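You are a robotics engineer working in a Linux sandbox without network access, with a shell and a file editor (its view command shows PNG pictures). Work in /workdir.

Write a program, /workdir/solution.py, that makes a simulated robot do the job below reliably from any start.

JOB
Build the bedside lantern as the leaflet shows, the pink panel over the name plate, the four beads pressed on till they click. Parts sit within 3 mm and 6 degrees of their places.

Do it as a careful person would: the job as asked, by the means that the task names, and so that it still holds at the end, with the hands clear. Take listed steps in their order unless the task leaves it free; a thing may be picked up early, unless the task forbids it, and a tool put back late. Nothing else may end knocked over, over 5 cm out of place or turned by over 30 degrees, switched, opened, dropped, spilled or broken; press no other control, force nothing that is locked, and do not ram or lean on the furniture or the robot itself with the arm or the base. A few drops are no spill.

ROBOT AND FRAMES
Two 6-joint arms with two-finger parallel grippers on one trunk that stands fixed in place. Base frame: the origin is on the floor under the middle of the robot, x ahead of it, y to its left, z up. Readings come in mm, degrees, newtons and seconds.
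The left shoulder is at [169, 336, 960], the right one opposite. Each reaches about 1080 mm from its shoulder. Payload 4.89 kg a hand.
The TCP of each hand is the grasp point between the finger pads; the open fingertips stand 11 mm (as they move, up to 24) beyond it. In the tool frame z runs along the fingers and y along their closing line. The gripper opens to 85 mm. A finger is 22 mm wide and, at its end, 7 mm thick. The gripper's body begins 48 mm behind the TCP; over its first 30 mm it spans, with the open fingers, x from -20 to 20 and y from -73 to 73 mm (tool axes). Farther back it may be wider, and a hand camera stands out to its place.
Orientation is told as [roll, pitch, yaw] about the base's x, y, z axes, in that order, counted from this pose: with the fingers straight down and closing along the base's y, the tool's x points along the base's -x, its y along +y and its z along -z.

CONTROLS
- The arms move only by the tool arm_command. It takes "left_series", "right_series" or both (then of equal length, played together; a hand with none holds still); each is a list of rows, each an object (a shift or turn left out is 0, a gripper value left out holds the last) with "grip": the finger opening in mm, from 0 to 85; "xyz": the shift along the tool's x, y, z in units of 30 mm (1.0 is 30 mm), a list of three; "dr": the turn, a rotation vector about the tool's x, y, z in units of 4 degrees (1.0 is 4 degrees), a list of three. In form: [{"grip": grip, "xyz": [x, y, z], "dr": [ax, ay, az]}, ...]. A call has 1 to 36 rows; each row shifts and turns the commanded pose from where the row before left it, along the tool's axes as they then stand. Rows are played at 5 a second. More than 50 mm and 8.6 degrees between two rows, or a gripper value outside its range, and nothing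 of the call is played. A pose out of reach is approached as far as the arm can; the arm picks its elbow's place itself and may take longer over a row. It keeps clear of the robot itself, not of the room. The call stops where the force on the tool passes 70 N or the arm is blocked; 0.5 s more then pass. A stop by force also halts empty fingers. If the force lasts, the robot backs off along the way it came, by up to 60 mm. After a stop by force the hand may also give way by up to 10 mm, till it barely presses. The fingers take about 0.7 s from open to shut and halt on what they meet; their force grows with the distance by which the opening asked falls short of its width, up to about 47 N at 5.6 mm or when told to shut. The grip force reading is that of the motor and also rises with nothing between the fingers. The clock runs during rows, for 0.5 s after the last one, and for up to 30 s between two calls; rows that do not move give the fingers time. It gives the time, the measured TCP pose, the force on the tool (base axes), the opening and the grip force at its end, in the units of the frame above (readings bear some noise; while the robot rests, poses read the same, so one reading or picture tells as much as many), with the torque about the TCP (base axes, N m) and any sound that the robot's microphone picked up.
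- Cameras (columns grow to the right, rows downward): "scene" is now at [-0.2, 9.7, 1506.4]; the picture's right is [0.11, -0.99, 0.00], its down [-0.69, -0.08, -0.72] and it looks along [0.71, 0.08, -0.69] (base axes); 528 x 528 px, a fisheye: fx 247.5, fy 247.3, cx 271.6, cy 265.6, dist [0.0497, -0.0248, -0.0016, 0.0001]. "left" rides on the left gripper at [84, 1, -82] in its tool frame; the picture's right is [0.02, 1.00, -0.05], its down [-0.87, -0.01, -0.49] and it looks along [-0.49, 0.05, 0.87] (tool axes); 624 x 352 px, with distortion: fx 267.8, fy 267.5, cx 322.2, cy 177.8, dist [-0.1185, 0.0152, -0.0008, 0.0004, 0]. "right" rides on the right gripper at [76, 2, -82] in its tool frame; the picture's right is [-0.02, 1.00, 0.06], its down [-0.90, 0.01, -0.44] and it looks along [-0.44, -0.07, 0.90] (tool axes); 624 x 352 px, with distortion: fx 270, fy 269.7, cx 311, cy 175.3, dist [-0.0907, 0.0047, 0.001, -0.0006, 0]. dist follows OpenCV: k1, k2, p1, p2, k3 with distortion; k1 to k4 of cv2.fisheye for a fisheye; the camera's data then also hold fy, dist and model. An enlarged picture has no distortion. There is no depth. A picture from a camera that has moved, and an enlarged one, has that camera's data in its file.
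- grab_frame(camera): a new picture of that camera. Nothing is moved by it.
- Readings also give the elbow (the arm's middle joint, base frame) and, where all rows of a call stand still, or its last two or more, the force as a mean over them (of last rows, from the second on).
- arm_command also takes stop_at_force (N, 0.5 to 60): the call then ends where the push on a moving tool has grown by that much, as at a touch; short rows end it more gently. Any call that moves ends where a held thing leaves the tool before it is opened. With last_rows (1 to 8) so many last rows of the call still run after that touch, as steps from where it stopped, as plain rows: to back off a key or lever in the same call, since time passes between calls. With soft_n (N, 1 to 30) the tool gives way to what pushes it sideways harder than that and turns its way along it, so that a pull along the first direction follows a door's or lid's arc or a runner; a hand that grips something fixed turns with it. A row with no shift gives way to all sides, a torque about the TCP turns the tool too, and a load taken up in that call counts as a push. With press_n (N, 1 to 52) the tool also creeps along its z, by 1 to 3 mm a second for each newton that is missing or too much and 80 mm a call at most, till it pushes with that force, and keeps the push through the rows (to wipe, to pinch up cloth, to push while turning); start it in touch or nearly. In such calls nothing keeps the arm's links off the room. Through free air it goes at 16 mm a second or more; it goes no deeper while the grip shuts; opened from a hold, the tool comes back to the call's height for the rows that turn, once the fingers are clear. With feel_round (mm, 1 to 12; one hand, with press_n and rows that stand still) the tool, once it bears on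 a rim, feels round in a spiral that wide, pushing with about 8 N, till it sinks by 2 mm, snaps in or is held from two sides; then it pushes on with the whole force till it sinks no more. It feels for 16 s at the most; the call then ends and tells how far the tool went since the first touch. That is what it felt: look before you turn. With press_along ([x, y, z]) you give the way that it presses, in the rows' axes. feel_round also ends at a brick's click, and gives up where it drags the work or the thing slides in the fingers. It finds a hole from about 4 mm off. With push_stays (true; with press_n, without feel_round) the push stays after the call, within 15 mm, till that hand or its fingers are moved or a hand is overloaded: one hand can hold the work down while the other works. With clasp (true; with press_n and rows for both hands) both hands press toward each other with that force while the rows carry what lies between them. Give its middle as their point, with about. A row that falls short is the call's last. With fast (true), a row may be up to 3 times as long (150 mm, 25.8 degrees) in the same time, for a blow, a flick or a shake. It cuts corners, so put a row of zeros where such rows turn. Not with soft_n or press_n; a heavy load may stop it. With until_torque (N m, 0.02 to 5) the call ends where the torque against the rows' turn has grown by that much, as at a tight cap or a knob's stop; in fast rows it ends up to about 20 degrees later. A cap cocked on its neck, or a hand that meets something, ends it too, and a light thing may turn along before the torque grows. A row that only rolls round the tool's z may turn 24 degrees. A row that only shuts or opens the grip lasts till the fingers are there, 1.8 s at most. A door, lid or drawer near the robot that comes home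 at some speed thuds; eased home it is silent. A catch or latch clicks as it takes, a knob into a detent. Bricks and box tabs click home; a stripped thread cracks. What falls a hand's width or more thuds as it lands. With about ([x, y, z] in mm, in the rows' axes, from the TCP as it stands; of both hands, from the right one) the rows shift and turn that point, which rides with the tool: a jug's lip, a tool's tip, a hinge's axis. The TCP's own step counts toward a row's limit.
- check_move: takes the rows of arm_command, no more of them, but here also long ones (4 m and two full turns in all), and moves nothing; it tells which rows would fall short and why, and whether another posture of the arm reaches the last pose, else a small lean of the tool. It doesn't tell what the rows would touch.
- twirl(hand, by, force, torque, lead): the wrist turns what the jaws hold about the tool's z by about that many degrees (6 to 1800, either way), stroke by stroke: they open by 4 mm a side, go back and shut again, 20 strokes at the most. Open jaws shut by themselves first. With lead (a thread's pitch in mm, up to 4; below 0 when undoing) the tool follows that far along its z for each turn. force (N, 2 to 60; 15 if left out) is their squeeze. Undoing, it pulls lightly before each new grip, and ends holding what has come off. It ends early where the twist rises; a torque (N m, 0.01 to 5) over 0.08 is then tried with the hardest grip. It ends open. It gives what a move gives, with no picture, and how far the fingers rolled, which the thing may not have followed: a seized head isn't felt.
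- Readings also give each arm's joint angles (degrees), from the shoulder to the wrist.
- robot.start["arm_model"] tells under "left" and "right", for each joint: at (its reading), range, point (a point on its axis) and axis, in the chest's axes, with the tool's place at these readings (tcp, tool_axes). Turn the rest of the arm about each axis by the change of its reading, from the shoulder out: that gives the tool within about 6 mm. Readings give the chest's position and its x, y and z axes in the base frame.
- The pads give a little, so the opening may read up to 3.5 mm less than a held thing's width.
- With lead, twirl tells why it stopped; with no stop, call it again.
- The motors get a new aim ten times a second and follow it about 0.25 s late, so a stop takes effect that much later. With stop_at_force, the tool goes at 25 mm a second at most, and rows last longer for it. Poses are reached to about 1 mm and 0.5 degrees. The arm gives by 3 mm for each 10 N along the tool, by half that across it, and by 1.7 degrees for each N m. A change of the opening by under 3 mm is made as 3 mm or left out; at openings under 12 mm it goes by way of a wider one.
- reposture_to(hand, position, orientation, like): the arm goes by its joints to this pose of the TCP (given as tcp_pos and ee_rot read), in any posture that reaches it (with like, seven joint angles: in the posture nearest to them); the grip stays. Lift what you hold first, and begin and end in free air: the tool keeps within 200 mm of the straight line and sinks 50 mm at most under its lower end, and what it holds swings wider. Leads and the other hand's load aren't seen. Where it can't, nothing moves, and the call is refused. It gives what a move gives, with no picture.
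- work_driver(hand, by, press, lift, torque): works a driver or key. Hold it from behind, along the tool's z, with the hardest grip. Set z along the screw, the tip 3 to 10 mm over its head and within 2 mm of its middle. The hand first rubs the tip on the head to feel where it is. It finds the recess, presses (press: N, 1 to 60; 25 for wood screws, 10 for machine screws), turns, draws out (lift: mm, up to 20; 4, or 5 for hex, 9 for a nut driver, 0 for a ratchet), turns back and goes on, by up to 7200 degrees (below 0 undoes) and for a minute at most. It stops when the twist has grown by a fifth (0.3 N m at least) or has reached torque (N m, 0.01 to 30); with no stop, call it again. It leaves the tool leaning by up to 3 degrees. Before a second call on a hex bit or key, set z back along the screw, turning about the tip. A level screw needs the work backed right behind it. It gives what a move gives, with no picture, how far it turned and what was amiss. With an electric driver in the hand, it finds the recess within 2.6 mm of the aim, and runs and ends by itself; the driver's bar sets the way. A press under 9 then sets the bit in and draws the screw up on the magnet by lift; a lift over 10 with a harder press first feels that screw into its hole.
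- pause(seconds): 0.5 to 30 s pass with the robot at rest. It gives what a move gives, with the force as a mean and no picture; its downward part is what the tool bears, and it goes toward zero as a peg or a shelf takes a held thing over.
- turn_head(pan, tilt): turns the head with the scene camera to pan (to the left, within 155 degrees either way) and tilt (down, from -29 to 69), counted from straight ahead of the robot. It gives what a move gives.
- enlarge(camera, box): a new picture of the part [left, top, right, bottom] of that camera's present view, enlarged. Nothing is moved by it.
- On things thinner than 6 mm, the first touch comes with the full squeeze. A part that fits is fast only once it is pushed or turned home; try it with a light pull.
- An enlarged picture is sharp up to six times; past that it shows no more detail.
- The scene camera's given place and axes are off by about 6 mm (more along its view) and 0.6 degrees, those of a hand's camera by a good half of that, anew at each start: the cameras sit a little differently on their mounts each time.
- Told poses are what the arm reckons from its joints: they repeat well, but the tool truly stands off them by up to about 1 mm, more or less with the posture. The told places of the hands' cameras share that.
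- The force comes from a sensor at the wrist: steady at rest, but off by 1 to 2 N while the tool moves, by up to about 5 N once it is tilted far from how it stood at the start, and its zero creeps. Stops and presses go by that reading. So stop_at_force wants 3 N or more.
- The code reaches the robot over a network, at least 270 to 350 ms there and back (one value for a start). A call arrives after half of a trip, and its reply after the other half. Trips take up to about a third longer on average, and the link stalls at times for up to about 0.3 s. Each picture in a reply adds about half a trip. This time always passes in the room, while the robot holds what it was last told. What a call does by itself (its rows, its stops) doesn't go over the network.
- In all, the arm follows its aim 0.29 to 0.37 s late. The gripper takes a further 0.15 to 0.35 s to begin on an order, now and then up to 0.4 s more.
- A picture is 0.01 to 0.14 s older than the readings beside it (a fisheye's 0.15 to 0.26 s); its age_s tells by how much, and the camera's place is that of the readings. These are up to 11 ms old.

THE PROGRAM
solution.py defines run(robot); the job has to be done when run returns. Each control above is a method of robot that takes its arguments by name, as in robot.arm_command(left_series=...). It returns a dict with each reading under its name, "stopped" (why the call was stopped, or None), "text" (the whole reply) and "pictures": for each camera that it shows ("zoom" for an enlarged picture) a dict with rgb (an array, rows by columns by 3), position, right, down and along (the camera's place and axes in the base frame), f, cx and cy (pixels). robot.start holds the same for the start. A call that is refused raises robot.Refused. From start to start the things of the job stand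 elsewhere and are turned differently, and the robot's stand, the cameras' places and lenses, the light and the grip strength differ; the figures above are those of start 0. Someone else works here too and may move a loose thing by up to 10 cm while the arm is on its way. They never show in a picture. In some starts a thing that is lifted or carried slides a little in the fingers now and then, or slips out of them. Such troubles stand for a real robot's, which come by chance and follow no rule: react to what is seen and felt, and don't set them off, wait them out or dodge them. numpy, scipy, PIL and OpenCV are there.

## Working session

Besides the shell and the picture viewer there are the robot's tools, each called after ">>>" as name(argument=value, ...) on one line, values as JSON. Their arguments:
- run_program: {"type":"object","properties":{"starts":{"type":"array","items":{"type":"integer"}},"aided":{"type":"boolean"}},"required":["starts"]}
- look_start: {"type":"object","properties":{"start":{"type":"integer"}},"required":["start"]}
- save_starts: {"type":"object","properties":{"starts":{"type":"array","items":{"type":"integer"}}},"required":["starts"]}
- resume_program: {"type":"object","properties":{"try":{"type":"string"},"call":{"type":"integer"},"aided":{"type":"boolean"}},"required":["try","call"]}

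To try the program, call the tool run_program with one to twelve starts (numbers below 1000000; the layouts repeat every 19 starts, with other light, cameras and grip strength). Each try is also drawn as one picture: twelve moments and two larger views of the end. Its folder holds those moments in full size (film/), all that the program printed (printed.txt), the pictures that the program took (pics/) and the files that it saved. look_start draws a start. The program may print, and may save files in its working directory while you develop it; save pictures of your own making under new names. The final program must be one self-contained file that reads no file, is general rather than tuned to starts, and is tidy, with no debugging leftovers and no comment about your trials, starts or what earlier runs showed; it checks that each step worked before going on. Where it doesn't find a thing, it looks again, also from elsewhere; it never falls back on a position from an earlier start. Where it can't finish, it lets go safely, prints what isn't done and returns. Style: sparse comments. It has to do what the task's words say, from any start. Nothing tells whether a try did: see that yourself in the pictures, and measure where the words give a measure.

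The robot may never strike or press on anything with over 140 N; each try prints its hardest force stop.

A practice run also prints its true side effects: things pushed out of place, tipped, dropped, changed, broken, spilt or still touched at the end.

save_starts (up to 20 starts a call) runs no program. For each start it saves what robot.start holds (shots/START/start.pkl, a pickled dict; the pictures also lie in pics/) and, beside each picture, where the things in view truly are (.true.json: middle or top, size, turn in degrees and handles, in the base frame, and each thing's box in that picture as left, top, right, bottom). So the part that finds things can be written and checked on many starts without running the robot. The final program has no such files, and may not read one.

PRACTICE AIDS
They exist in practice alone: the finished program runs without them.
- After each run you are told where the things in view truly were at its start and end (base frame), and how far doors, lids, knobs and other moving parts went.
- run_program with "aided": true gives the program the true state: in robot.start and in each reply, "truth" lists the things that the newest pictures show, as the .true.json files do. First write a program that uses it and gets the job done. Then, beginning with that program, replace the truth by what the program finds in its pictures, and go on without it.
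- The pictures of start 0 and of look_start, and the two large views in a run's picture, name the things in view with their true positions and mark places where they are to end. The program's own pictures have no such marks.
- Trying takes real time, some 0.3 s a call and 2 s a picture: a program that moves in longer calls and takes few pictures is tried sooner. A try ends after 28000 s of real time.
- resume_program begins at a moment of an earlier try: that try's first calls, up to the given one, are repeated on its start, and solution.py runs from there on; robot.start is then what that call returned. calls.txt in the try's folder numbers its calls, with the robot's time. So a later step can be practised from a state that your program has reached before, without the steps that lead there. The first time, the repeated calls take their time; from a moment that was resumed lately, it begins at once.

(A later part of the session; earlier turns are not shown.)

```bash
cd /workdir && cat src/f_build.py | tail -c +28900
```

```text
hand = self.world.held, target @ inv(self.in_hand)
        trace("SET DOWN", thing.kind, target[:3, 3], target[:3, 2])
        self.travel(arm, raised(hand, 32))
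        arm.settle(raised(hand, 32), self.in_hand[:3, 3])
        if arm.sink(hand[2, 3] - 8, 5, 3) and gap(arm.pose, hand) > 9:
            self.enter(arm, arm.pose[2, 3] - 3.5, 4)
            arm.sink(hand[2, 3] - 8, 5, 3)
        self.world.loose.append(thing)
        thing.doubtful = thing.fallen
        self.release(arm)

    def aside(self, thing, rest):
        """A pose for a part on a free spot of the table."""
        world, model = self.world, Thing(thing.kind, thing.size, rest)
        spots = box(np.arange(420, 900, 20), np.arange(-400, 401, 20), (world.level,))
        room = np.minimum(KDTree(world.cloud(thing)[:, :2]).query(spots[:, :2])[0], world.inset(spots))
        spot = spots[np.argmax(np.minimum(room, 90) - spots[:, 0] / 10)]
        return pose(*(spot - model.middle)[:2], world.floor(spot) - lowest(*model.body)) @ rest

    # Picking up what has fallen

    def plan_tipping(self, panel):
        """The best way to tip a panel up, with the other hand as its stop, or None."""
        cloud, options = self.world.cloud(panel), []
        for quarter, corner, spin, arm in itertools.product(range(4), (1, -1), (0, 180), self.arms):
            pivot, path, in_hand = tipping_path(panel, quarter, corner, spin)
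            if -5 < (panel.middle - pivot[:3, 3])[2] < 20:
                cost = max(self.effort(arm, raised(T, 2), raised(T, 60), TIPPING_GAP, cloud) for T in path[1::6])
                cost += 100 * abs(pivot[2, 0]) + 10 * abs(wrap(quarter, 4)) + self.misgiving(path[0]) + 40
                options.append((cost, arm, path, in_hand, pivot))
        best = None
        for cost, arm, path, in_hand, pivot in sorted(options, key=lambda option: option[0]):
            if cost < (best.cost if best else np.inf):
                effort, stop = self.plan_stop(self.other(arm), pivot, path, cloud)
                cost += effort + 3 * max(0, -self.world.inset(pivot[:3, 3]))
                if cost < (best.cost if best else np.inf):
                    best = Tipping(cost, arm, path, in_hand, stop)
        return best

    def plan_stop(self, helper, pivot, path, cloud):
        """The least effort and the pose for shut fingers at the far edge, clear of the tipping hand."""
        hands = [pivot @ pose(z=-10, roll=-90 - lean) @ pose(pitch=pitch) @ pose(z=tip_length(0), yaw=spin)
                 for lean in (3, 24, 34, 44) for pitch in (0, 20, -20, 40, -40) for spin in (0, 180)]
        hands = [raised(hand, pivot[2, 3] + 1 - lowest(hand_model(0), hand)) for hand in hands]
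        efforts = [self.effort(helper, hand, raised(hand, 60), 0, cloud) for hand in hands]
        links = KDTree(np.vstack([self.other(helper).links(T) for T in path[1::5]]))
        for effort, hand in sorted(zip(efforts, hands), key=lambda entry: entry[0]):
            if effort < np.inf and links.query(helper.links(hand))[0].min() > 150:
                if clearance([(hand_model(TIPPING_GAP), T) for T in path[1::5]], Thing("hand", 1.0, hand).cloud) > 15:
                    return effort, hand
        return np.inf, None

    def land(self, arm, hand, opening, leeway):
        """Sets the fingers down by touch, at about a pose."""
        self.travel(arm, raised(hand, 30), opening)
        arm.sink(hand[2, 3] - leeway, 4, 2)
        if arm.pose[2, 3] > hand[2, 3] + leeway:
            self.failures.append(hand)
            raise Setback("the fingers met something")

    def push_against(self, arm, way):
        """Advances in small steps till something resists; a stop by force would end the other hand's press."""
        start, rest = arm.pose, arm.resting_force()
        for distance in range(2, 32, 2):
            arm.move(pose(*(way * distance)) @ start)
            resistance = (rest - arm.resting_force()) @ way
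            trace("  push", distance, "%.1f" % resistance, arm.force)
            if resistance > 4.5:
                return True
        return False

    def tip_up(self, panel, tipping):
        """Tips a lying panel up between the fingers and grips it."""
        _, arm, path, in_hand, stop = tipping
        helper, inward = self.other(arm), (path[1] - path[0])[:3, 3]
        trace("TIP UP", arm.name, "cost %.0f" % tipping.cost, round(tilt_of(stop)))
        self.failures.append(path[0])
        panel.doubtful = True
        try:
            self.land(helper, stop, 0, 13)
            with self.staying(helper):
                self.land(arm, path[0], TIPPING_GAP, 6)
                helper.play([{}] * 6, press_n=10, press_along=helper.downward(), push_stays=True)
                met = self.push_against(arm, inward / norm(inward))
                shift = pose(*(arm.pose - path[1])[:3, 3])
                trace("  met", met, shift[:3, 3], arm.force)
                if not met or not arm.follow([shift @ T for T in path[2:]], stop_at_force=25):
                    arm.move(pose(*-inward) @ arm.pose)
                    raise Setback("it can't be tipped up")
                self.grip(arm, panel, in_hand)
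        finally:
            helper.move(raised(helper.pose, 6), raised(pose(*inward) @ helper.pose, 60), step=15)
            with self.staying(arm):
                self.park(helper)

    def plan_drag(self, thing, shift):
        """The least effort, the arm and the pose for shut fingers that slide a part along."""
        cloud, options = self.world.cloud(thing), []
        top = thing.middle + (0, 0, KINDS[thing.kind].width * thing.size / 2)
        leans = [(0, 0), *itertools.product((15, 30), range(0, 360, 45))]
        for arm, (lean, toward), yaw, ahead in itertools.product(
                self.measured, leans, range(0, 360, 30), {0, 25 * (thing.kind in PANELS)}):
            hand = (pose(*(top + ahead * shift / norm(shift)), pitch=lean, yaw=toward)
                    @ pose(z=tip_length(0) + lean / 8 + 2, yaw=yaw))
            ends = (hand, pose(*shift) @ hand)
            options.append((max(self.effort(arm, T, raised(T, 60), 0, cloud) for T in ends) + ahead, arm, hand))
        return min(options, key=lambda option: option[0])

    def drag(self, thing, shift):
        """Slides a part along by pressing on it, if it can be reached; tells whether it could."""
        cost, arm, hand = self.plan_drag(thing, shift)
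        trace("DRAG", shift, arm.name, "cost %.0f" % cost, round(tilt_of(hand)))
        if cost > AWKWARD:
            return False
        thing.doubtful = True
        self.travel(arm, raised(hand, 20), 0)
        arm.sink(hand[2, 3] - 20, 4, 2)
        arm.follow(arm.line(arm.pose, pose(*shift) @ arm.pose, 5), press_n=4, press_along=arm.downward())
        arm.move(raised(arm.pose, 40))
        thing.pose = pose(*shift) @ thing.pose
        return True

    def plan_handover(self, arm, aim):
        """Where to hold a panel out, and the other hand's grasp on it, at about an angle from its top."""
        world, panel, options = self.world, self.world.held, []
        meeting = np.array([world.base.pose[0, 3] - 60, 0, world.level + 310])
        for apart, side, shift in itertools.product(range(60, 121, 10), (1, -1), (0, 14, -14)):
            angle = wrap(grip_angle(self.in_hand) + side * apart)
            grasp = edge_grasp(panel, angle, shift)
            hand = min((pose(roll=-arm.side * apart / 2) @ pose(yaw=yaw) for yaw in (90, -90)),
                       key=lambda T: tilt_of(T @ self.in_hand @ grasp))
            panel.pose = hand @ self.in_hand
            hand = pose(*(meeting - panel.middle)) @ hand
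            panel.pose = hand @ self.in_hand
            grasp = grasp @ pose(yaw=180 * ((panel.pose @ grasp)[2, 0] < 0))
            way = self.other(arm).line(backed(panel.pose @ grasp, panel, 30), panel.pose @ grasp, 20)
            room = clearance([(hand_model(20), T) for T in way], Thing("hand", 1.0, hand).cloud)
            cost = abs(abs(angle) - aim) + abs(apart - 90) / 3 + abs(shift) + 20 * max(0, 12 - room)
            options.append((cost + self.misgiving(way[-1]), hand, grasp))
        return min(options, key=lambda option: option[0])[1:]

    def turn_over(self, arm, target):
        """Passes a panel from hand to hand till one holds it by its top and can fit it; gives that arm."""
        world, panel = self.world, self.world.held

        def effort(holder, grasp=edge_grasp(panel, 0, 0)):
            return self.best_turn(holder, panel.kind, target, grasp, world.cloud())[0]

        for slant in (35, 50, 25) * 4:
            taker, angle = self.other(arm), abs(grip_angle(self.in_hand))
            last = effort(taker) + 75 * np.sign(abs(angle - 90) - 45) < effort(arm)
            hand, grasp = self.plan_handover(arm, 0 if last else 90)
            trace("  present", arm.name, "%.0f" % grip_angle(self.in_hand), "to %.0f" % grip_angle(inv(grasp)), effort(arm), effort(taker))
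            self.travel(arm, hand)
            with self.staying(arm):
                if not self.sight_face(arm, grasp, slant):
                    continue
            if angle < 26 and effort(arm, inv(self.in_hand)) < AWKWARD:
                return arm
            world.loose.append(panel)
            try:
                panel.sure = True
                with self.staying(arm):
                    self.take(Plan(0, taker, panel, np.eye(4), grasp, None))
            except Setback:
                trace("HANDOVER FAILED")
                world.loose = [thing for thing in world.loose if thing.kind != panel.kind]
                continue
            arm.grip(self.opening_for(panel.kind))
            arm.move(arm.pose @ pose(z=70))
            arm = taker
        raise Stuck("it can't be turned the right way up")

    def sight_face(self, arm, grasp, slant):
        """Fits how a panel sits in one hand with the other's camera; tells whether it sits as was thought."""
        panel, start = self.world.held, arm.pose @ self.in_hand
        panel.pose, looker = start, self.other(arm)
        hands = [start @ grasp @ pose(roll=roll) @ pose(z=110) for roll in (slant, -slant)]
        self.travel(looker, looker.nearest(min(hands, key=lambda T: T[0, 3])), 85)

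        def place(x):
            return arm.pose @ pose(*x[:3], pitch=x[3]) @ self.in_hand

        items = [(looker.look(panel.around(30)), panel.model, place, panel.blockers(self.world.things))]
        fits = [fit(items, (reach / 2, 0.5, reach / 2, reach / 2.5), reach) for reach in (4, 12, 25)]
        support, T = max(((judge(outlines, place(x))[1], place(x)) for x, outlines in fits), key=lambda entry: entry[0])
        if support > 0.55:
            panel.pose, self.in_hand = T, inv(arm.pose) @ T
        trace("  face", (inv(start) @ T)[:3, 3], "%.2f" % support, check=panel)
        return support > 0.55 and gap(T @ grasp, start @ grasp) < 6

    def ways(self, thing, target):
        """Plans to get a part, the plainest first: for its place, or for a free spot to take it from anew."""
        if thing.kind in PANELS and thing.fallen:
            yield self.plan(thing.kind)
            yield self.plan_tipping(thing)
            return
        yield self.plan(thing.kind, target)
        for pitch in () if thing.racked else {"post": (-90,), "roof": (0,)}.get(thing.kind, (0, -90)):
            yield self.plan(thing.kind, self.aside(thing, pose(pitch=pitch)))

    def best_way(self, thing, target, shift=(0, 0, 0)):
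        """The best plan to get a part if it lay shifted so, or None."""
        start, plans = thing.pose, []
        thing.pose = pose(*shift) @ start
        for plan in filter(None, self.ways(thing, target)):
            plans.append(plan)
            if plan.cost < AWKWARD:
                break
        thing.pose = start
        return min(plans, key=lambda plan: plan.cost, default=None)

    def free_shifts(self, thing):
        """How far a part can slide in several directions without rolling or pushing anything."""
        world = self.world
        cloud = world.cloud(thing)
        least = max(min(clearance([thing.body], cloud), 0) - 0.7, -1.2)
        on_table = thing.middle[2] < world.level + KINDS[thing.kind].width * thing.size / 2 + 3.5
        for way in lathe((1, 0))[::2] @ pose(yaw=-heading(thing.pose[:3, 2]))[:3, :3]:
            if thing.kind in ("bead", "candle") and tilt_of(thing.pose) > 45 and abs(way @ thing.pose[:3, 2]) < 0.85:
                continue
            shifts = list(itertools.takewhile(
                lambda shift: clearance([(thing.model, pose(*shift) @ thing.pose)], cloud) > least
                and world.inset(thing.middle + shift) > min(world.inset(thing.middle), 0) - 20,
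                np.outer(np.arange(5, 131 if on_table else 46, 5), way)))
            if len(shifts) > 4:
                yield shifts[-2]
            if len(shifts) > 12:
                yield shifts[len(shifts) // 2]

    def make_room(self, thing, target, cost):
        """Slides a part to where it costs less to get, if there's such a place; tells whether it did."""
        options = [(self.best_way(thing, target, shift), shift) for shift in self.free_shifts(thing)]
        options = [(plan.cost + norm(shift) / 4 + 40, shift) for plan, shift in options if plan]
        options.sort(key=lambda option: option[0])
        return any(self.drag(thing, shift) for total, shift in options[:5] if total < cost)

    def pick_up(self, panel, plan, target):
        """Lifts a fallen panel; gives the arm that then holds it by its top."""
        arm, steep = plan.arm, panel.steep
        if isinstance(plan, Tipping):
            self.tip_up(panel, plan)
        else:
            self.take(plan)
        # A steep panel is drawn out along itself; a flat one swings up about its far edge.
        forward = arm.pose[:3, 1] * arm.pose[2, 1] * (1, 1, 0) * (-100 if steep else 50)
        arm.move(arm.nearest(raised(pose(*forward) @ arm.pose, 90)), step=10)
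        return self.turn_over(arm, target)

    def get(self, thing, target):
        """Gives the arm that holds a part of that kind ready for its place, or None if it was only moved."""
        plan = self.best_way(thing, target)
        cost = plan.cost if plan else np.inf
        if cost > AWKWARD and not (thing.racked or thing.steep) and self.make_room(thing, target, cost):
            return None
        if not plan:
            raise Stuck("it can't be taken as it lies")
        if thing.kind in PANELS and thing.fallen:
            return self.pick_up(thing, plan, target)
        self.fetch(plan)
        if plan.target is target:
            self.origins[thing.kind] = plan.thing.pose
            return plan.arm
        _, turn = self.best_turn(plan.arm, thing.kind, plan.target, plan.grasp, self.world.cloud())
        self.set_down(plan.arm, plan.target @ turn)
        return None

    # Fitting

    def find_lantern(self, arm):
        """Finds the lantern again after it has been moved."""
        world = self.world
        trace("LANTERN LOST")
        for turn in (0, 60, -60, 120):
            over = pose(*world.base.pose[:3, 3], yaw=yaw_of(arm.pose) + turn) @ pose(40, 0, 340)
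            self.travel(arm, arm.nearest(over))
            if world.locate_lantern(arm.look(world.base.around(110))):
                return
        raise Stuck("the lantern can't be found")

    def sight_over(self, arm, slot):
        """Brings the held part over its slot and looks at both; tells whether the lantern is where it was."""
        world, thing = self.world, self.world.held
        self.travel(arm, self.hover(thing.kind, world.base.pose @ slot @ inv(self.in_hand)))
        thing.pose = arm.pose @ self.in_hand
        mouth = slab({"bead": 12, "post": 35}.get(thing.kind, 55), *[KINDS[thing.kind].entry] * 2) * world.size
        views = [arm.look(np.vstack([thing.around(4), apply(world.base.pose @ slot, mouth)]))]
        if thing.kind == "post":
            views.append(arm.look(apply(thing.pose, slab(15, -10, 50))))
        self.sight_held(arm, views)
        return world.sight_lantern(views[0])

    def enter(self, arm, height, push):
        """Taps round the mouth on which the held part has caught; tells whether it sank to a height."""
        above = raised(arm.pose, 3)
        for x, y in TAPS:
            arm.sink(height - 2 - push / 2, push, 1.5)
            if arm.pose[2, 3] < height:
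                return True
            arm.move(raised(arm.pose, 3), pose(*apply(pose(yaw=yaw_of(above)), (x, y, 0))) @ above)
        return False

    def insert(self, arm, slot):
        """One try at setting the held part into its slot; tells whether it went in."""
        world, thing, clicks = self.world, self.world.held, arm.clicks
        entry, leeway = KINDS[thing.kind].entry * world.size, KINDS[thing.kind].leeway
        tap, *pushes = (15, 12, 28, 45) if thing.kind in ("candle", "post") else (4, 8)
        if not self.sight_over(arm, slot):
            self.find_lantern(arm)
            self.sight_over(arm, slot)
        mouth = world.mouth(slot) @ inv(self.in_hand)
        home = mouth[2, 3]

        def short():
            return arm.pose[2, 3] - home

        over = max(short(), entry + 10)
        arm.move(raised(arm.pose, over - short()), raised(mouth, over), step=15)
        if gap(arm.pose, raised(mouth, over)) > 5:
            return False
        if not arm.sink(home + entry + 4, 5):
            arm.settle(raised(mouth, short()), self.in_hand[:3, 3])
        trace("  aimed", (arm.pose @ self.in_hand - world.mouth(slot))[:3, 3], check=world.base)
        caught = arm.sink(home + entry - 7, 5, 2) and short() > 3.5
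        trace("CAUGHT" if caught else "  free", thing.kind, "%.1f" % short())
        if not caught or self.enter(arm, home + max(short() - 3.5, 2.5), tap):
            if short() > 20:
                arm.sink(home + 6, 8)
            for push in pushes:
                arm.sink(home - leeway - push / 2, push, 2)
                if short() < 2.5:
                    break
        trace("  inserted", "short %.1f" % short(), arm.force)
        thing.pose, thing.fast = arm.pose @ self.in_hand, arm.clicks > clicks and thing.kind == "bead"
        if thing.fast or -leeway - 1 < short() < leeway:
            if thing.fast or (world.fitted and not caught):
                return True
            view = arm.look(np.vstack([thing.points, world.base.points]))
            if world.locate_lantern(view) and gap(thing.pose, world.mouth(slot)) < leeway + 4:
                return True
        trace("RETRY", thing.kind, "%.1f" % short())
        arm.move(raised(arm.pose, max(entry + 8 - short(), 10)), step=15)
        return False

    def press(self, arm, bead):
        """Presses on a bead with the shut fingers, harder each time, till it clicks."""
        clicks, top = arm.clicks, apply(bead.pose, (0, 0, BEAD_TOP * bead.size))
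        outward = arm.posture(pose(*top))[1]
        hands = [pose(*top, yaw=yaw_of(arm.pose)), *(pose(*top, pitch=-lean, yaw=outward) for lean in (8, 16, 24))]
        hands = [hand @ pose(z=tip_length(0)) for hand in hands]
        hand = next((hand for hand in hands if arm.reaches(raised(hand, -25), raised(hand, 25))), hands[-1])
        self.travel(arm, raised(hand, 10), 0)
        arm.settle(raised(hand, 10))
        for force in (25, 42, 56, 60):
            arm.sink(hand[2, 3] - 32, force, 2)
            trace("  pressed", force, arm.clicks - clicks, "short %.1f" % (arm.pose - hand)[2, 3], arm.force)
            bead.fast = arm.clicks > clicks
            if bead.fast:
                break
        arm.move(raised(arm.pose, 40))

    def bring(self, kind, slot):
        """Fetches a part and sets it into its slot; gives the part, or None if it had to be moved first."""
        world = self.world
        arm = self.get(self.at_hand(kind)[0], world.base.pose @ slot)
        if arm is None:
            return None
        thing = world.held
        for attempt in range(3):
            if attempt and kind in PANELS:
                thing.fallen = True
                arm = self.turn_over(arm, world.base.pose @ slot)
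            effort, turn = self.best_turn(arm, kind, world.base.pose @ slot, inv(self.in_hand), world.cloud())
            if effort == np.inf:
                trace("NO REACH")
                break
            if self.insert(arm, slot @ turn):
                self.release(arm)
                return thing
        effort, turn = self.best_turn(arm, kind, self.origins.get(kind, pose()), inv(self.in_hand), world.cloud())
        if effort < np.inf:
            self.set_down(arm, self.origins[kind] @ turn)
        raise Setback("it doesn't go into its place")

    def mount(self, kind, slot):
        world = self.world
        if not self.confirm(kind):
            self.search(kind)
        meant = Thing(kind, world.size, world.base.pose @ slot)
        thing = min(world.known(kind), key=lambda part: norm(part.middle - meant.middle))
        if norm(thing.middle - meant.middle) < KINDS[kind].leeway / 2 + 1 and tilt_of(thing.pose) < 4:
            world.loose.remove(thing)
        else:
            thing = self.bring(kind, slot)
            if thing is None:
                return
        arm, thing.slot, thing.pose, thing.fallen = self.active, slot, world.mouth(slot), False
        world.fitted.append(thing)
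        if kind == "bead" and not thing.fast:
            self.press(arm, thing)
        if kind in PANELS:
            self.travel(arm, arm.nearest(pose(*2 * (thing.pose - world.base.pose)[:2, 3]) @ arm.pose))
        world.sight_lantern(arm.look(thing.around(40)))
        trace("  placed", (inv(world.base.pose @ slot) @ thing.pose)[:3, 3], "tilt %.1f" % tilt_of(thing.pose), check=thing)

    def review(self):
        """Looks again at parts that weren't seen in their places; those that aren't there count as dropped."""
        world = self.world
        for part in [part for part in world.fitted if not part.seated]:
            trace("REVIEW", part.kind)
            if not any(world.locate_lantern(view) and part.seated for view in self.overlook(part.middle, 90)):
                trace("GONE", part.kind)
                world.fitted.remove(part)
                world.dropped[part.kind] = part.middle

    def open_steps(self):
        return [step for step in self.steps if not any(part.slot is step[1] for part in self.world.fitted)]

    def prepare(self):
        for arm in self.arms:
            arm.move(arm.home)
        for pan, tilt in ((0, 45), (0, 45), (12, 38), (-12, 38), (0, 52), (0, 45)):
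            self.head.turn(pan, tilt)
            try:
                return self.get_ready()
            except Setback as setback:
                trace("SETBACK", setback)
                reason = str(setback)
                self.park()
        raise Setback(reason)

    def assemble(self):
        world, tries, reason = self.world, collections.Counter(), "it doesn't stay in its place"
        while self.open_steps():
            kind, slot = self.open_steps()[0]
            tries[len(world.fitted)] += 1
            if tries[len(world.fitted)] > 8:
                raise Setback(f"{kind}: {reason}")
            try:
                if tries[len(world.fitted)] == 1 and kind in ("candle", self.panels[0][0]):
                    self.search(kind)
                self.mount(kind, slot)
                self.review()
            except Slipped as slip:
                trace("SLIPPED", kind, self.active.pose[:3, 3])
                world.dropped[kind], world.held, reason = self.active.pose[:3, 3], None, str(slip)
                self.active.move(self.active.nearest(raised(self.active.pose, 60)))
            except Setback as setback:
                trace("SETBACK", kind, setback)
                reason = str(setback)
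                tries[len(world.fitted)] += 3 * isinstance(setback, Stuck)
                if world.held:
                    self.let_go()

    def build(self):
        self.prepare()
        self.assemble()

    def let_go(self):
        """Lays what a hand still holds on a free spot, and takes the hands away."""
        for arm in self.arms:
            if arm.least_opening:
                thing = self.world.held
                thing.fallen = True
                with contextlib.suppress(Slipped):
                    self.set_down(arm, self.aside(thing, arm.pose @ self.in_hand))
                self.world.held, self.world.dropped[thing.kind] = None, arm.pose[:3, 3]
        self.park()

    def undone(self):
        if not self.steps:
            return ["the whole lantern"]
        unpressed = sum(part.kind == "bead" and not part.fast for part in self.world.fitted)
        return ([kind + " panel" * (kind in PANELS) + " not fitted" for kind, _ in self.open_steps()]
                + ["bead didn't click"] * unpressed)


def run(robot):
    builder = Builder(robot)
    for stage in (builder.build, builder.let_go):
        try:
            stage()
        except (Setback, robot.Refused, ValueError, IndexError) as trouble:
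            trace("STOPPED", traceback.format_exc()[-900:])
            print("Stopped:", trouble)
    trace("END", builder.undone())
    print("Not done: " + ", ".join(builder.undone()) if builder.undone() else "The lantern is built.")
```

```bash
cd /workdir && cat src/e_robot.py src/d_world.py; cat dev/y_drop.py dev/z_dev.py
```

```text
# The robot

class Setback(Exception):
    """An attempt went wrong and may be made again."""


class Slipped(Setback):
    """The held part has left the fingers."""


class Stuck(Setback):
    """Another attempt is unlikely to go better."""


class Camera:
    def __init__(self, robot, name):
        self.robot, self.name, self.lens = robot, name, robot.start["pictures"][name]
        self.correction, self.gains, self.hue_shift = np.eye(4), np.ones(3), 0.0

    def frame(self, told, points, blockers=()):
        """An enlarged picture that just holds the points."""
        lens, local = self.lens, apply(inv(told @ self.correction), points)
        slopes = local[:, :2] / np.maximum(local[:, 2:], 5.0)
        radius = norm(slopes, axis=1, keepdims=True) + 1e-9
        bent = np.arctan(radius) if lens.get("model") == "fisheye" else np.minimum(radius, 1.6)
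        bent = bent * (1 + lens["dist"][0] * bent ** 2 + lens["dist"][1] * bent ** 4)
        extent = np.array(lens["rgb"].shape[1::-1])
        pixels = np.clip((lens["cx"], lens["cy"]) + lens["f"] * slopes * bent / radius, 0, extent)
        half = extent / 2 * np.clip((np.ptp(pixels, axis=0) / extent).max(), 0.18, 1)
        middle = np.clip((pixels.min(0) + pixels.max(0)) / 2, half, extent - half)
        corners = np.round([*(middle - half), *(middle + half)]).astype(int).tolist()
        return View(self.robot.enlarge(camera=self.name, box=corners)["pictures"]["zoom"], self, blockers)

    def balance(self, view):
        """Takes out the colour cast by the picture's near-grey parts and its wood."""
        pixels, gains = view.picture["rgb"][::4, ::4].reshape(-1, 3) + 1.0, np.ones(3)
        for tolerance in (0.35, 0.2, 0.15):
            even = pixels / gains
            grey = pixels[(np.ptp(even, axis=1) < tolerance * even.max(1)) & (abs(pixels.max(1) - 155) < 90)]
            if len(grey):
                gains = np.median(grey / grey.mean(1, keepdims=True), 0)
        self.gains = gains / TABLE_TINT
        view.refresh()
        hue, saturation, value = view.hsv.reshape(-1, 3).T
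        wood = hue[(hue < 34) & (saturation > 0.3) & (saturation < 0.6) & (value > 0.15)]
        self.hue_shift = float(np.median(wood)) - 20 if len(wood) else 0.0


class Head:
    def __init__(self, robot):
        self.robot, self.camera = robot, Camera(robot, "scene")
        self.told = camera_pose(self.camera.lens)

    def turn(self, pan, tilt):
        self.robot.turn_head(pan=pan, tilt=tilt)
        self.told = camera_pose(self.robot.grab_frame(camera="scene")["pictures"]["scene"])

    def look(self, points):
        return self.camera.frame(self.told, points)


class Arm:
    REACH, ROLL = 808.0, 170.0

    def __init__(self, robot, name):
        self.robot, self.name, self.camera = robot, name, Camera(robot, name)
        self.side = 1 if name == "left" else -1
        self.root = np.array([60.0, 420.0 * self.side, 960.0])
        self.home = pose(400, 560 * self.side, 1110, yaw=30 * self.side)
        self.least_opening, self.clicks, self.stays = None, 0, False
        self.read(robot.start)
        self.mount = inv(self.pose) @ camera_pose(self.camera.lens)

    def read(self, reply):
        self.pose = pose(*reply[self.name + "_tcp_pos"], *reply[self.name + "_ee_rot"])
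        self.opening, self.force = reply[self.name + "_opening"], np.array(reply[self.name + "_ft_force"])

    def look(self, points):
        return self.camera.frame(self.pose @ self.mount, points, [(hand_model(self.opening)[:6], self.pose)])

    def posture(self, hand):
        """The arm's stretch, the heading of its plane and its wrist's roll for a pose of the hand."""
        wrist = apply(hand, (0, 0, 242)) - self.root
        radius = np.sqrt(max(wrist[:2] @ wrist[:2] - 134 ** 2, 1))
        azimuth = heading(wrist) + self.side * heading((radius, 134))
        x, y, z = (pose(yaw=-azimuth) @ hand)[:3, :3].T
        out = np.array([z[2], 0, -z[0]]) / np.hypot(z[0], z[2])
        return norm((radius, 0, wrist[2]) - 100 * out), azimuth, heading((out @ x, -out @ y))

    def links(self, hand):
        """Points along the wrist and the forearm, seen from above."""
        chain = np.array([(0, 0, 0), (-100, 0, 0), (-100, 127, 0), (-200, 127, 0), (-300, 127, 0)])
        return apply(pose(*apply(hand, (0, 0, 242)), yaw=self.posture(hand)[1]), chain * (1, self.side, 1))[:, :2]

    def reaches(self, *hands):
        return all(200 < stretch < self.REACH and abs(roll) < self.ROLL
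                   for stretch, _, roll in map(self.posture, hands))

    def nearest(self, hand):
        """A pose to look from, drawn in and turned as far as the arm needs."""
        for _ in range(6):
            stretch, azimuth, roll = self.posture(hand)
            pull = apply(pose(yaw=azimuth), (np.clip(stretch, 210, self.REACH - 2) - stretch, 0, 0))
            hand = pose(*pull) @ hand @ pose(yaw=np.clip(roll, 2 - self.ROLL, self.ROLL - 2) - roll)
        return hand

    def coordinates(self, hand):
        _, azimuth, roll = self.posture(hand)
        yaw = azimuth + roll + wrap(yaw_of(hand) - azimuth - roll)
        return np.r_[hand[:3, 3], turn_vector(hand @ pose(yaw=-yaw)), yaw]

    def line(self, start, end, step):
        """Poses along a straight line, turning the way that the wrist's range allows."""
        first = self.coordinates(start)
        change = self.coordinates(end) - first
        count = int(max(norm(change[:3]) / step, norm(change[3:]) / 8.2)) + 1
        return [pose(*q[:3]) @ turning(q[3:6]) @ pose(yaw=q[6])
                for q in first + change * np.arange(1, count + 1)[:, None] / count]

    def attainable(self, goal, point=(0, 0, 0)):
        """The pose that whole steps of the drive (1 mm, half a degree) lead to, with a point of the hand kept true."""
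        T = turning(np.round(2 * turn_vector(goal @ inv(self.pose))) / 2) @ self.pose
        T[:3, 3] = self.pose[:3, 3]
        return pose(*np.round(apply(goal, point) - apply(T, point))) @ T

    def play(self, rows, **options):
        """Plays rows; tells whether they ran to their end."""
        for first in range(0, len(rows), 36):
            reply = self.robot.arm_command(**{self.name + "_series": rows[first:first + 36]}, **options)
            self.read(reply)
            self.clicks += any(sound in str(reply.get("heard")) for sound in ("snap", "click"))
            if self.least_opening is not None:
                if self.opening < self.least_opening or "left the tool" in str(reply["stopped"]):
                    self.least_opening = None
                    raise Slipped("it slipped out of the fingers")
            if reply["stopped"]:
                return False
        return True

    def follow(self, poses, grip=None, **options):
        rows = []
        for before, after in zip([self.pose, *poses], [*poses, poses[-1]]):
            change = inv(before) @ after
            count = int(max(norm(change[:3, 3]) / 49.5, norm(turn_vector(change)) / 8.55)) + 1
            turn = turn_vector(change) / count
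            rows += [{"xyz": (TOOL_AXES * apply(turning(-done * turn), change[:3, 3]) / 30 / count).tolist(),
                      "dr": (TOOL_AXES * turn / 4).tolist()} for done in range(count)]
        if grip is not None:
            rows[0]["grip"] = float(grip)
        return self.play(rows, **options)

    def move(self, *goals, step=45.0, grip=None):
        poses, goals = [], [*goals[:-1], self.attainable(goals[-1])]
        for start, goal in zip([self.pose, *goals], goals):
            poses += self.line(start, goal, step) + [goal]
        if not self.follow(poses, grip):
            raise Setback("the arm was stopped on its way")

    def settle(self, goal, point=(0, 0, 0)):
        """Goes to a nearby pose as exactly as the drive can."""
        for _ in range(3):
            aim = self.attainable(goal, point)
            if abs(apply(goal, point) - apply(self.pose, point)).max() < 0.7 and np.allclose(aim[:3, :3], self.pose[:3, :3], atol=0.01):
                break
            self.move(aim, step=15)

    def feel(self, shift, force, step=5.0):
        """Moves by a shift until the push has grown by the force; tells whether it did."""
        return not self.follow(self.line(self.pose, pose(*np.round(shift)) @ self.pose, step), stop_at_force=force)

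    def sink(self, height, force, step=5.0):
        return self.feel((0, 0, height - self.pose[2, 3]), force, step)

    def resting_force(self):
        self.read(self.robot.pause(seconds=0.5))
        return self.force

    def downward(self):
        return (-TOOL_AXES * self.pose[2, :3]).tolist()

    def grip(self, opening):
        self.least_opening = None
        self.play([{"grip": float(opening)}, {}])


class World:
    """What is known of the table: the lantern so far, the loose parts, the trays and the leaflet."""

    def __init__(self, base):
        self.base, self.level = base, base.pose[2, 3]
        self.fitted, self.loose, self.fixtures = [], [], []
        self.held, self.dropped, self.artwork = None, {}, {}

    @property
    def size(self):
        return self.base.size

    @property
    def things(self):
        return [self.base, *self.fitted, *self.loose, *self.fixtures]

    def known(self, *kinds):
        return [thing for thing in self.loose + self.fixtures if thing.kind in kinds and thing.sure]

    def left_over(self, kind):
        used = sum(thing.kind == kind for thing in [*self.fitted, self.held] if thing)
        return (4 if kind in ("post", "bead") else 1) - used

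    def missing(self, kinds=PARTS):
        return [kind for kind in kinds if len(self.known(kind)) < self.left_over(kind)]

    def track(self, view, reach):
        """Updates the loose things in view; one that isn't there any more stays as an obstacle only."""
        for thing in self.loose:
            if view.shows(view.project(thing.middle)):
                before = thing.pose
                visible, support = thing.refit([view], [t for t in self.things if t.sure], reach)
                if visible > 0.55:
                    thing.sure = support > 0.4
                if visible < 0.5 or support < 0.5:
                    thing.pose = before

    def discover(self, view):
        """Looks for missing parts that stand upright."""
        candidates = []
        for kind in self.missing():
            height = 7 if kind == "post" else 6 if kind in PANELS else TRAY_FLOOR
            candidates += guesses(view, kind, self.size, standing(kind), self.level + height * self.size, 10)
        candidates = [thing for score, thing in sorted(candidates, key=lambda entry: -entry[0]) if score > 0.25]
        for least in (0.85, 0.76, 0.67):
            for thing in candidates + self.behind_panels(view):
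                others = [other for other in self.things if other.sure]
                if not self.missing([thing.kind]) or self.taken(thing, others):
                    continue
                visible, support = thing.refit([view], others)
                quality = (support + thing.contrast(view, others)) / 2 - 0.12 * (thing.kind in PANELS)
                if visible > 0.3 and quality > least and not self.taken(thing, others):
                    trace("  found", thing.kind, thing.pose[:3, 3], "visible %.2f support %.2f quality %.2f" % (visible, support, quality))
                    thing.doubtful = thing.kind in self.dropped
                    self.add(thing)

    def behind_panels(self, view):
        """Guesses for panels that stand half hidden in the other rack."""
        things = [Thing(kind, self.size, pose(*panel.pose[:3, 3], yaw=yaw_of(panel.pose)) @ pose(y=way * self.size))
                  for kind in self.missing(PANELS) for panel in self.known(*PANELS) for way in (-47, 47)]
        return [thing for thing in things if thing.contrast(view, self.known(*PANELS)) > 0.2]

    def discover_fallen(self, views, kind, likely=()):
        """Looks for a part that lies anyhow; gives the best match, if any."""
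        others, random = [other for other in self.things if other.sure], np.random.default_rng(0)
        middle = pose(z=KINDS[kind].height * self.size / 2)
        starts, matches = [*likely, *tumbled(views, kind, self.size, others, self.level)], [(0.55, None)]
        for _ in range(4):
            for T in starts:
                thing = Thing(kind, self.size, T)
                thing.fallen = True
                visible, support = thing.refit(views, others, 6, 6, 10)
                quality = 0.7 * support + 0.3 * np.median([thing.contrast(view, others) for view in views])
                if visible > 0.3 and lowest(*thing.body) > self.level - 5 and not self.taken(thing, others):
                    matches.append((quality, thing))
            matches.sort(key=lambda match: -match[0])
            starts = [thing.pose @ middle @ pose(*random.normal(0, (4, 4, 6, 7, 7, 20))) @ inv(middle)
                      for quality, thing in matches[:4] * 5 if thing and quality > 0.22 and matches[0][0] < 0.75]
        _, thing = matches[0]
        trace("  fallen", kind, np.sort([match[0] for match in matches])[::-1][:5], thing and (thing.middle, thing.pose[:3, 2]), check=thing)
        if thing:
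            if kind == "bead" and tilt_of(thing.pose) < 15:
                thing.pose, thing.fallen = pose(*thing.middle) @ pose(z=-BEAD_TOP * self.size / 2), False
            if kind in PANELS and thing.middle[2] < self.level + 3.5:
                normal = thing.pose[:3, 1] * np.sign(thing.pose[2, 1])
                thing.pose = (pose(*thing.middle[:2], self.level + 1.5) @ turning(np.degrees(np.cross(normal, (0, 0, 1))))
                              @ pose(*-thing.middle) @ thing.pose)
            if kind in self.artwork:
                seen = sum(thing.artwork(view) for view in views)
                trace("  artwork", seen @ self.artwork[kind], seen[::-1] @ self.artwork[kind])
                if (seen[::-1] - seen) @ self.artwork[kind] > 0:
                    thing.pose = thing.pose @ thing.rim(0) @ pose(pitch=180)
            thing.doubtful, self.dropped[kind] = True, thing.middle
            self.add(thing)
        return thing

    def add(self, thing):
        self.loose.append(thing)
        same = [other for other in self.loose if other.kind == thing.kind]
        if len(same) > self.left_over(thing.kind):
            self.loose.remove(min(same, key=lambda other: (other.sure, gap(other.pose, thing.pose))))

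    @staticmethod
    def taken(thing, others):
        return any(norm(thing.middle - other.middle) < (60 if {thing.kind, other.kind} == {"roof", "base"} else 12)
                   for other in others if other.kind in KINDS)

    def add_trays(self):
        """Infers each tray from the parts that stand in its racks."""
        for name, racked, places, others, room in (
                ("post tray", ["post"], box((-78, -26, 26, 78), (85,), (0,)), ["candle", "bead"], (104, 100)),
                ("panel tray", PANELS, box((-52.5, 52.5), (56.5, 103.5), (0,)), ["roof"], (20, 20))):
            racked, others = self.known(*racked), self.known(*others)
            if len(racked) < 2 or not others:
                continue
            places, feet = places * self.size, np.array([(*thing.pose[:2, 3], self.level) for thing in racked])

            def misfit(T):
                offsets = norm(apply(T, places) - feet[:, None], axis=2).min(1)
                outside = abs(apply(inv(T), [t.middle for t in others])[:, :2] / self.size + (0, 45)) - room
                return np.minimum(offsets, 15).sum() + np.clip(outside, 0, 15).sum()

            best = min((pose(*a, yaw=heading(b - a) - heading(d - c)) @ pose(*-c)
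                        for a, b in itertools.combinations(feet, 2)
                        for c, d in itertools.permutations(places, 2)), key=misfit)
            self.fixtures = [thing for thing in self.fixtures if thing.kind != name] + [Thing(name, self.size, best)]
            for thing, foot in zip(racked, feet):
                if thing.kind == "post" and norm(apply(best, places) - foot, axis=1).min() < 8:
                    thing.pose = pose(*thing.pose[:3, 3], yaw=yaw_of(best))

    def cloud(self, but=None):
        return np.vstack([thing.cloud for thing in self.things if thing is not but])

    def floor(self, point):
        """The height of the table, or of a tray's floor, under a point."""
        in_tray = any((abs(apply(inv(tray.pose), point)[:2]) < np.multiply((115, 135), self.size)).all()
                      for tray in self.fixtures if "tray" in tray.kind)
        return self.level + in_tray * TRAY_FLOOR * self.size

    def inset(self, points):
        """How far points lie inside the part of the table that the things on it span."""
        edges = ConvexHull(np.vstack([thing.points for thing in self.things])[:, :2]).equations
        return -(points[..., :2] @ edges[:, :2].T + edges[:, 2]).max(-1)

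    def sight_lantern(self, view, reach=3.0):
        """Fits the base and the play of the parts on it; tells whether they are there."""
        parts, start = [self.base, *self.fitted], raised(self.base.pose, self.level - self.base.pose[2, 3])
        spread = np.concatenate([(2, 2, 0.4, 0, 0, 1.5), *(PLAY[part.kind] for part in self.fitted)])

        def placer(index):
            if index == 0:
                return lambda x: start @ pose(*x[:6])
            return lambda x: start @ pose(*x[:6]) @ parts[index].slot @ pose(*x[6 * index:6 * index + 6])

        others = [thing for thing in [*self.things, self.held] if thing]
        items = [(view, part.model, placer(i), part.blockers(others)) for i, part in enumerate(parts)]
        x, outlines = fit(items, spread, reach)
        poses = [item[2](x) for item in items]
        shares = [outline.weights.sum() for outline in outlines]
        support = np.dot(shares, [o.support(T) for o, T in zip(outlines, poses)]) / (sum(shares) + 1)
        trace("  lantern %.2f" % support, x[:6], " ".join(p.kind[:2] + "%.1f/%.2f" % judge([o], T) for p, o, T in zip(parts, outlines, poses) if o.visible > 0.1))
        if support < 0.4 or sum(shares) < 25:
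            return sum(shares) < 25
        for part, T, outline in zip(parts, poses, outlines):
            part.pose = T
            if outline.visible > 0.15:
                part.seated = outline.support(T) > (0.12 if part.seated else 0.4)
        return True

    def locate_lantern(self, view):
        """Looks for the lantern at its last place and round it; tells whether it was found."""
        if self.sight_lantern(view):
            return True
        parts, others = [self.base, *self.fitted], [thing for thing in [self.base, *self.fitted, self.held] if thing]

        def best_changes(reach, step, turn, count):
            middle = self.base.pose[:3, 3]
            shifts, turns = np.arange(-reach, reach + 1, step), np.arange(-turn, turn + 1, step)
            changes = np.array([pose(*middle + (x, y, 0), yaw=yaw) for x, y, yaw in box(shifts, shifts, turns)])
            changes, scores = changes @ pose(*-middle), 0
            for part in parts:
                outline = Outline(view, *part.body, part.blockers(others), spacing=12)
                scores += outline.scores(changes @ part.pose, 0.8 * step) * len(outline.points)
            return changes[np.argsort(-scores)[:count]]

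        for change in best_changes(126, 6, 42, 30)[::5]:
            self.shift_lantern(change)
            finer, = best_changes(12, 2, 10, 1)
            self.shift_lantern(finer)
            if view.shows(view.project(self.base.middle)) and self.sight_lantern(view):
                return True
            self.shift_lantern(inv(finer @ change))
        return False

    def shift_lantern(self, change):
        for part in [self.base, *self.fitted]:
            part.pose = change @ part.pose

    def mouth(self, slot):
        """A slot's pose as the tops of the posts round it now stand."""
        T = self.base.pose @ slot
        top = (0, 0, (POST_TOP + 6) * self.size)
        posts = [part for part in self.fitted
                 if part.kind == "post" and norm((part.slot - slot)[:2, 3]) < 1.5 * PITCH * self.size]
        if not posts:
            return T
        meant = apply(inv(slot), [apply(post.slot, top) for post in posts])[:, :2] @ (1, 1j)
        actual = apply(inv(T), [apply(post.pose, top) for post in posts])[:, :2] @ (1, 1j)
        turn = np.angle(actual @ meant.conj(), deg=True) if len(posts) > 1 else 0.0
        return T @ pose(actual.mean().real, actual.mean().imag, yaw=turn)


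def clearance(bodies, cloud):
    least = 40.0
    for model, T in bodies:
        local = apply(inv(T), cloud)
        for solid in model:
            near = local[abs(local - solid.centre).max(1) < solid.radius + 40]
            if solid.normal is None and len(near):
                least = min(least, solid.distances(near).min())
    return least
# Practice harness only: the program itself opens the fingers during a carry, to exercise the pick-up code.
_insert = Builder.insert
def insert(self, arm, *a):
    th = self.world.held; done = STATE.setdefault('dropped', [])
    rng = STATE.setdefault('rng', np.random.default_rng(int(abs(self.robot.start['left_tcp_pos'][0]) * 10 + self.world.size * 1e5)))
    if th.kind in DROP and (th.kind, len(self.world.fitted)) not in done:
        done.append((th.kind, len(self.world.fitted)))
        def play(rows, **o):
            k = int(rng.integers(2, min(len(rows), 32))); rows = (rows + [{}] * 4)[:k + 4]; rows[k] = dict(rows[k], grip=float(arm.opening + 14))
            arm.least_opening = None; Arm.play(arm, rows); del arm.play
            raise Slipped('practice drop')
        arm.play = play
    return _insert(self, arm, *a)
Builder.insert = insert
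_assemble = Builder.assemble
def assemble(self):
    self.steps = [s for s in self.steps if s[0] not in SKIP]
    while self.open_steps():
        try: _assemble(self)
        except Setback as e:
            trace('GAVE UP', e); s = self.open_steps()[0]; self.steps = [x for x in self.steps if x[0] != s[0] or any(p.slot is x[1] for p in self.world.fitted)]
            if s[0] in ('post', 'roof'): return
Builder.assemble = assemble


import pickle, time, traceback
np.set_printoptions(precision=2, suppress=True, linewidth=200, legacy='1.25')
LOG = []; STATE = dict(clock=0, truth=[]); SUMMARY = []
class Rec:
    def __init__(s, r): s.r = r; s.start = r.start; s.Refused = r.Refused; LOG.append(dict(call='start', args={}, out=_slim(r.start)))
    def __getattr__(s, n):
        def f(**k):
            o = getattr(s.r, n)(**k)
            LOG.append(dict(call=n, args=k, out=_slim(o)))
            if 'clock' in o: STATE['clock'] = o['clock']
            if o.get('pictures'): STATE['truth'] = o.get('truth', [])
            if n == 'arm_command':
                extra = [l[:150] for l in o['text'].split('\n') if l.strip() and 'by as much as was asked' not in l and 'stops so far' not in l and not l.startswith(('left', 'right', 'clock', 'chest', 'head'))]
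                if extra: trace('    says', extra)
            return o
        return f
def _slim(o): return {a: (b if a != 'pictures' else {c: {x: y for x, y in p.items() if x != 'rgb'} for c, p in b.items()}) for a, b in o.items()}
def trace(*a, check=None):
    if check is not None:
        c = [t for t in STATE['truth'] if 'size' in t and (t['name'].split()[0] if t['name'].endswith('panel') else t['name'].split()[-1]) == check.kind]
        if c:
            m = check.middle + (0, 0, 2.85 * check.size * (check.kind == 'base'))
            t = min(c, key=lambda t: norm(t['centre'] - m)); a += ('| err', m - t['centre'], 'tilt', t['tilt'])
    if str(a[0]).isupper(): SUMMARY.append('%d %s' % (len(LOG) - 1, ' '.join(map(str, a))[:110]))
    print(len(LOG) - 1, '%.0fs' % STATE['clock'], *a)
_run = run
def run(robot):
    try: _run(Rec(robot))
    except Exception as e: print(traceback.format_exc()); SUMMARY.append('CRASH %r' % e)
    finally:
        pickle.dump(LOG, open('log.pkl', 'wb')); print('\n' * 2500); print('; '.join(SUMMARY)[:600], 'cpu %.0f' % time.process_time())
import sys
_frame = Camera.frame
def frame(self, *a, **k):
    v = _frame(self, *a, **k); v.log = LOG[-1]; b = STATE.get('b'); w = b and b.world
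    v.log['cam'] = (self.correction.copy(), self.gains.copy(), self.hue_shift); v.log['ov'] = []
    if w:
        d = lambda t: t and dict(kind=t.kind, size=t.size, pose=t.pose.copy(), slot=t.slot, sure=t.sure, fallen=t.fallen)
        v.log['world'] = dict(base=d(w.base), held=d(w.held), level=w.level, in_hand=getattr(b, 'in_hand', None), **{n: [d(t) for t in getattr(w, n)] for n in ('fitted', 'loose', 'fixtures')})
    return v
Camera.frame = frame
_init = Builder.__init__
def init(self, r): _init(self, r); STATE['b'] = self
Builder.__init__ = init
_fit = fit
def fit(items, *a, **k):
    x, O = _fit(items, *a, **k)
    if sys._getframe(2).f_code.co_name != 'discover':
        for o, it in zip(O, items):
            if len(o.points) and hasattr(o, 'edges') and hasattr(o.view, 'log'):
                T = it[2](x); o.view.log['ov'].append(np.c_[o.view.project(apply(T, o.points)), (abs(o.misses(T)+o.swell) < np.maximum(1.2, .5 / o.grain)) * o.trust].astype(np.float32))
    return x, O
```

```bash
cd /workdir && ls runs | tail -12; grep -n "present\|face\|RETRY" runs/030_start135/printed.txt | cut -c1-170 | head -50
```

```text
029_start131
029_start132
029_start135
029_start136
030_start115
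030_start132
030_start135
030_start136
030_start137
030_start138
030_start140
030_start141
97:185 457s   present left 0 to -90 0.5851823277089637 inf
98:188 468s   face [-1.07 -0.23 -1.22] 0.93 | err [-0.32 -1.    1.54] tilt 44
104:196 492s RETRY blue 18.5
105:197 494s   present left 0 to -90 0.5846378965339869 inf
106:200 504s   face [-1.51  0.07  0.22] 0.92 | err [ 0.48 -0.74  1.43] tilt 44
109:209 523s   present right -90 to 0 inf 0.5846378965339869
110:213 534s   face [ 0.3   0.24 -1.25] 0.97 | err [-0.49 -0.54  0.11] tilt 45
113:222 554s   present left 0 to -90 0.5846378965339869 inf
114:226 566s   face [-1.88 -0.   -0.89] 0.89 | err [ 0.09 -0.87  1.17] tilt 45
143:293 769s   present left -68 to 22 1.7457052514527127 0.4788632043942408
144:296 782s   face [-3.6   0.34  2.91] 0.95 | err [ 0.37 -0.78  0.59] tilt 24
147:305 800s   present right 22 to 102 0.4788632043942408 1.7457052514527127
148:309 816s   face [-1.98  0.19 -0.84] 0.99 | err [ 0.02 -0.42  0.11] tilt 61
169:354 945s   present left 90 to 0 1.834526818363263 0.8500952831488995
170:357 957s   face [-4.09 -0.21  1.76] 0.98 | err [-0.28 -0.65  0.77] tilt 45
173:366 976s   present right 1 to 91 0.8500952831488995 1.834526818363263
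174:370 988s   face [-1.42  0.1  -0.15] 1.00 | err [ 0.07 -0.53  0.21] tilt 45
192:410 1091s   present left -0 to -90 0.3153271733016262 1.6202753945874222
193:413 1103s   face [-1.41 -0.14 -0.88] 0.96 | err [ 0.56 -1.28  0.98] tilt 45
2704:166 SLIPPED blue [ 707.2   77.2 1030.1]; 196 RETRY blue 18.5; 248 SLIPPED green [ 574.3  184.9 1001.6]; 263 TIP UP left cost 71 24; 331 SLIPPED yellow [ 693.6   80.5
```

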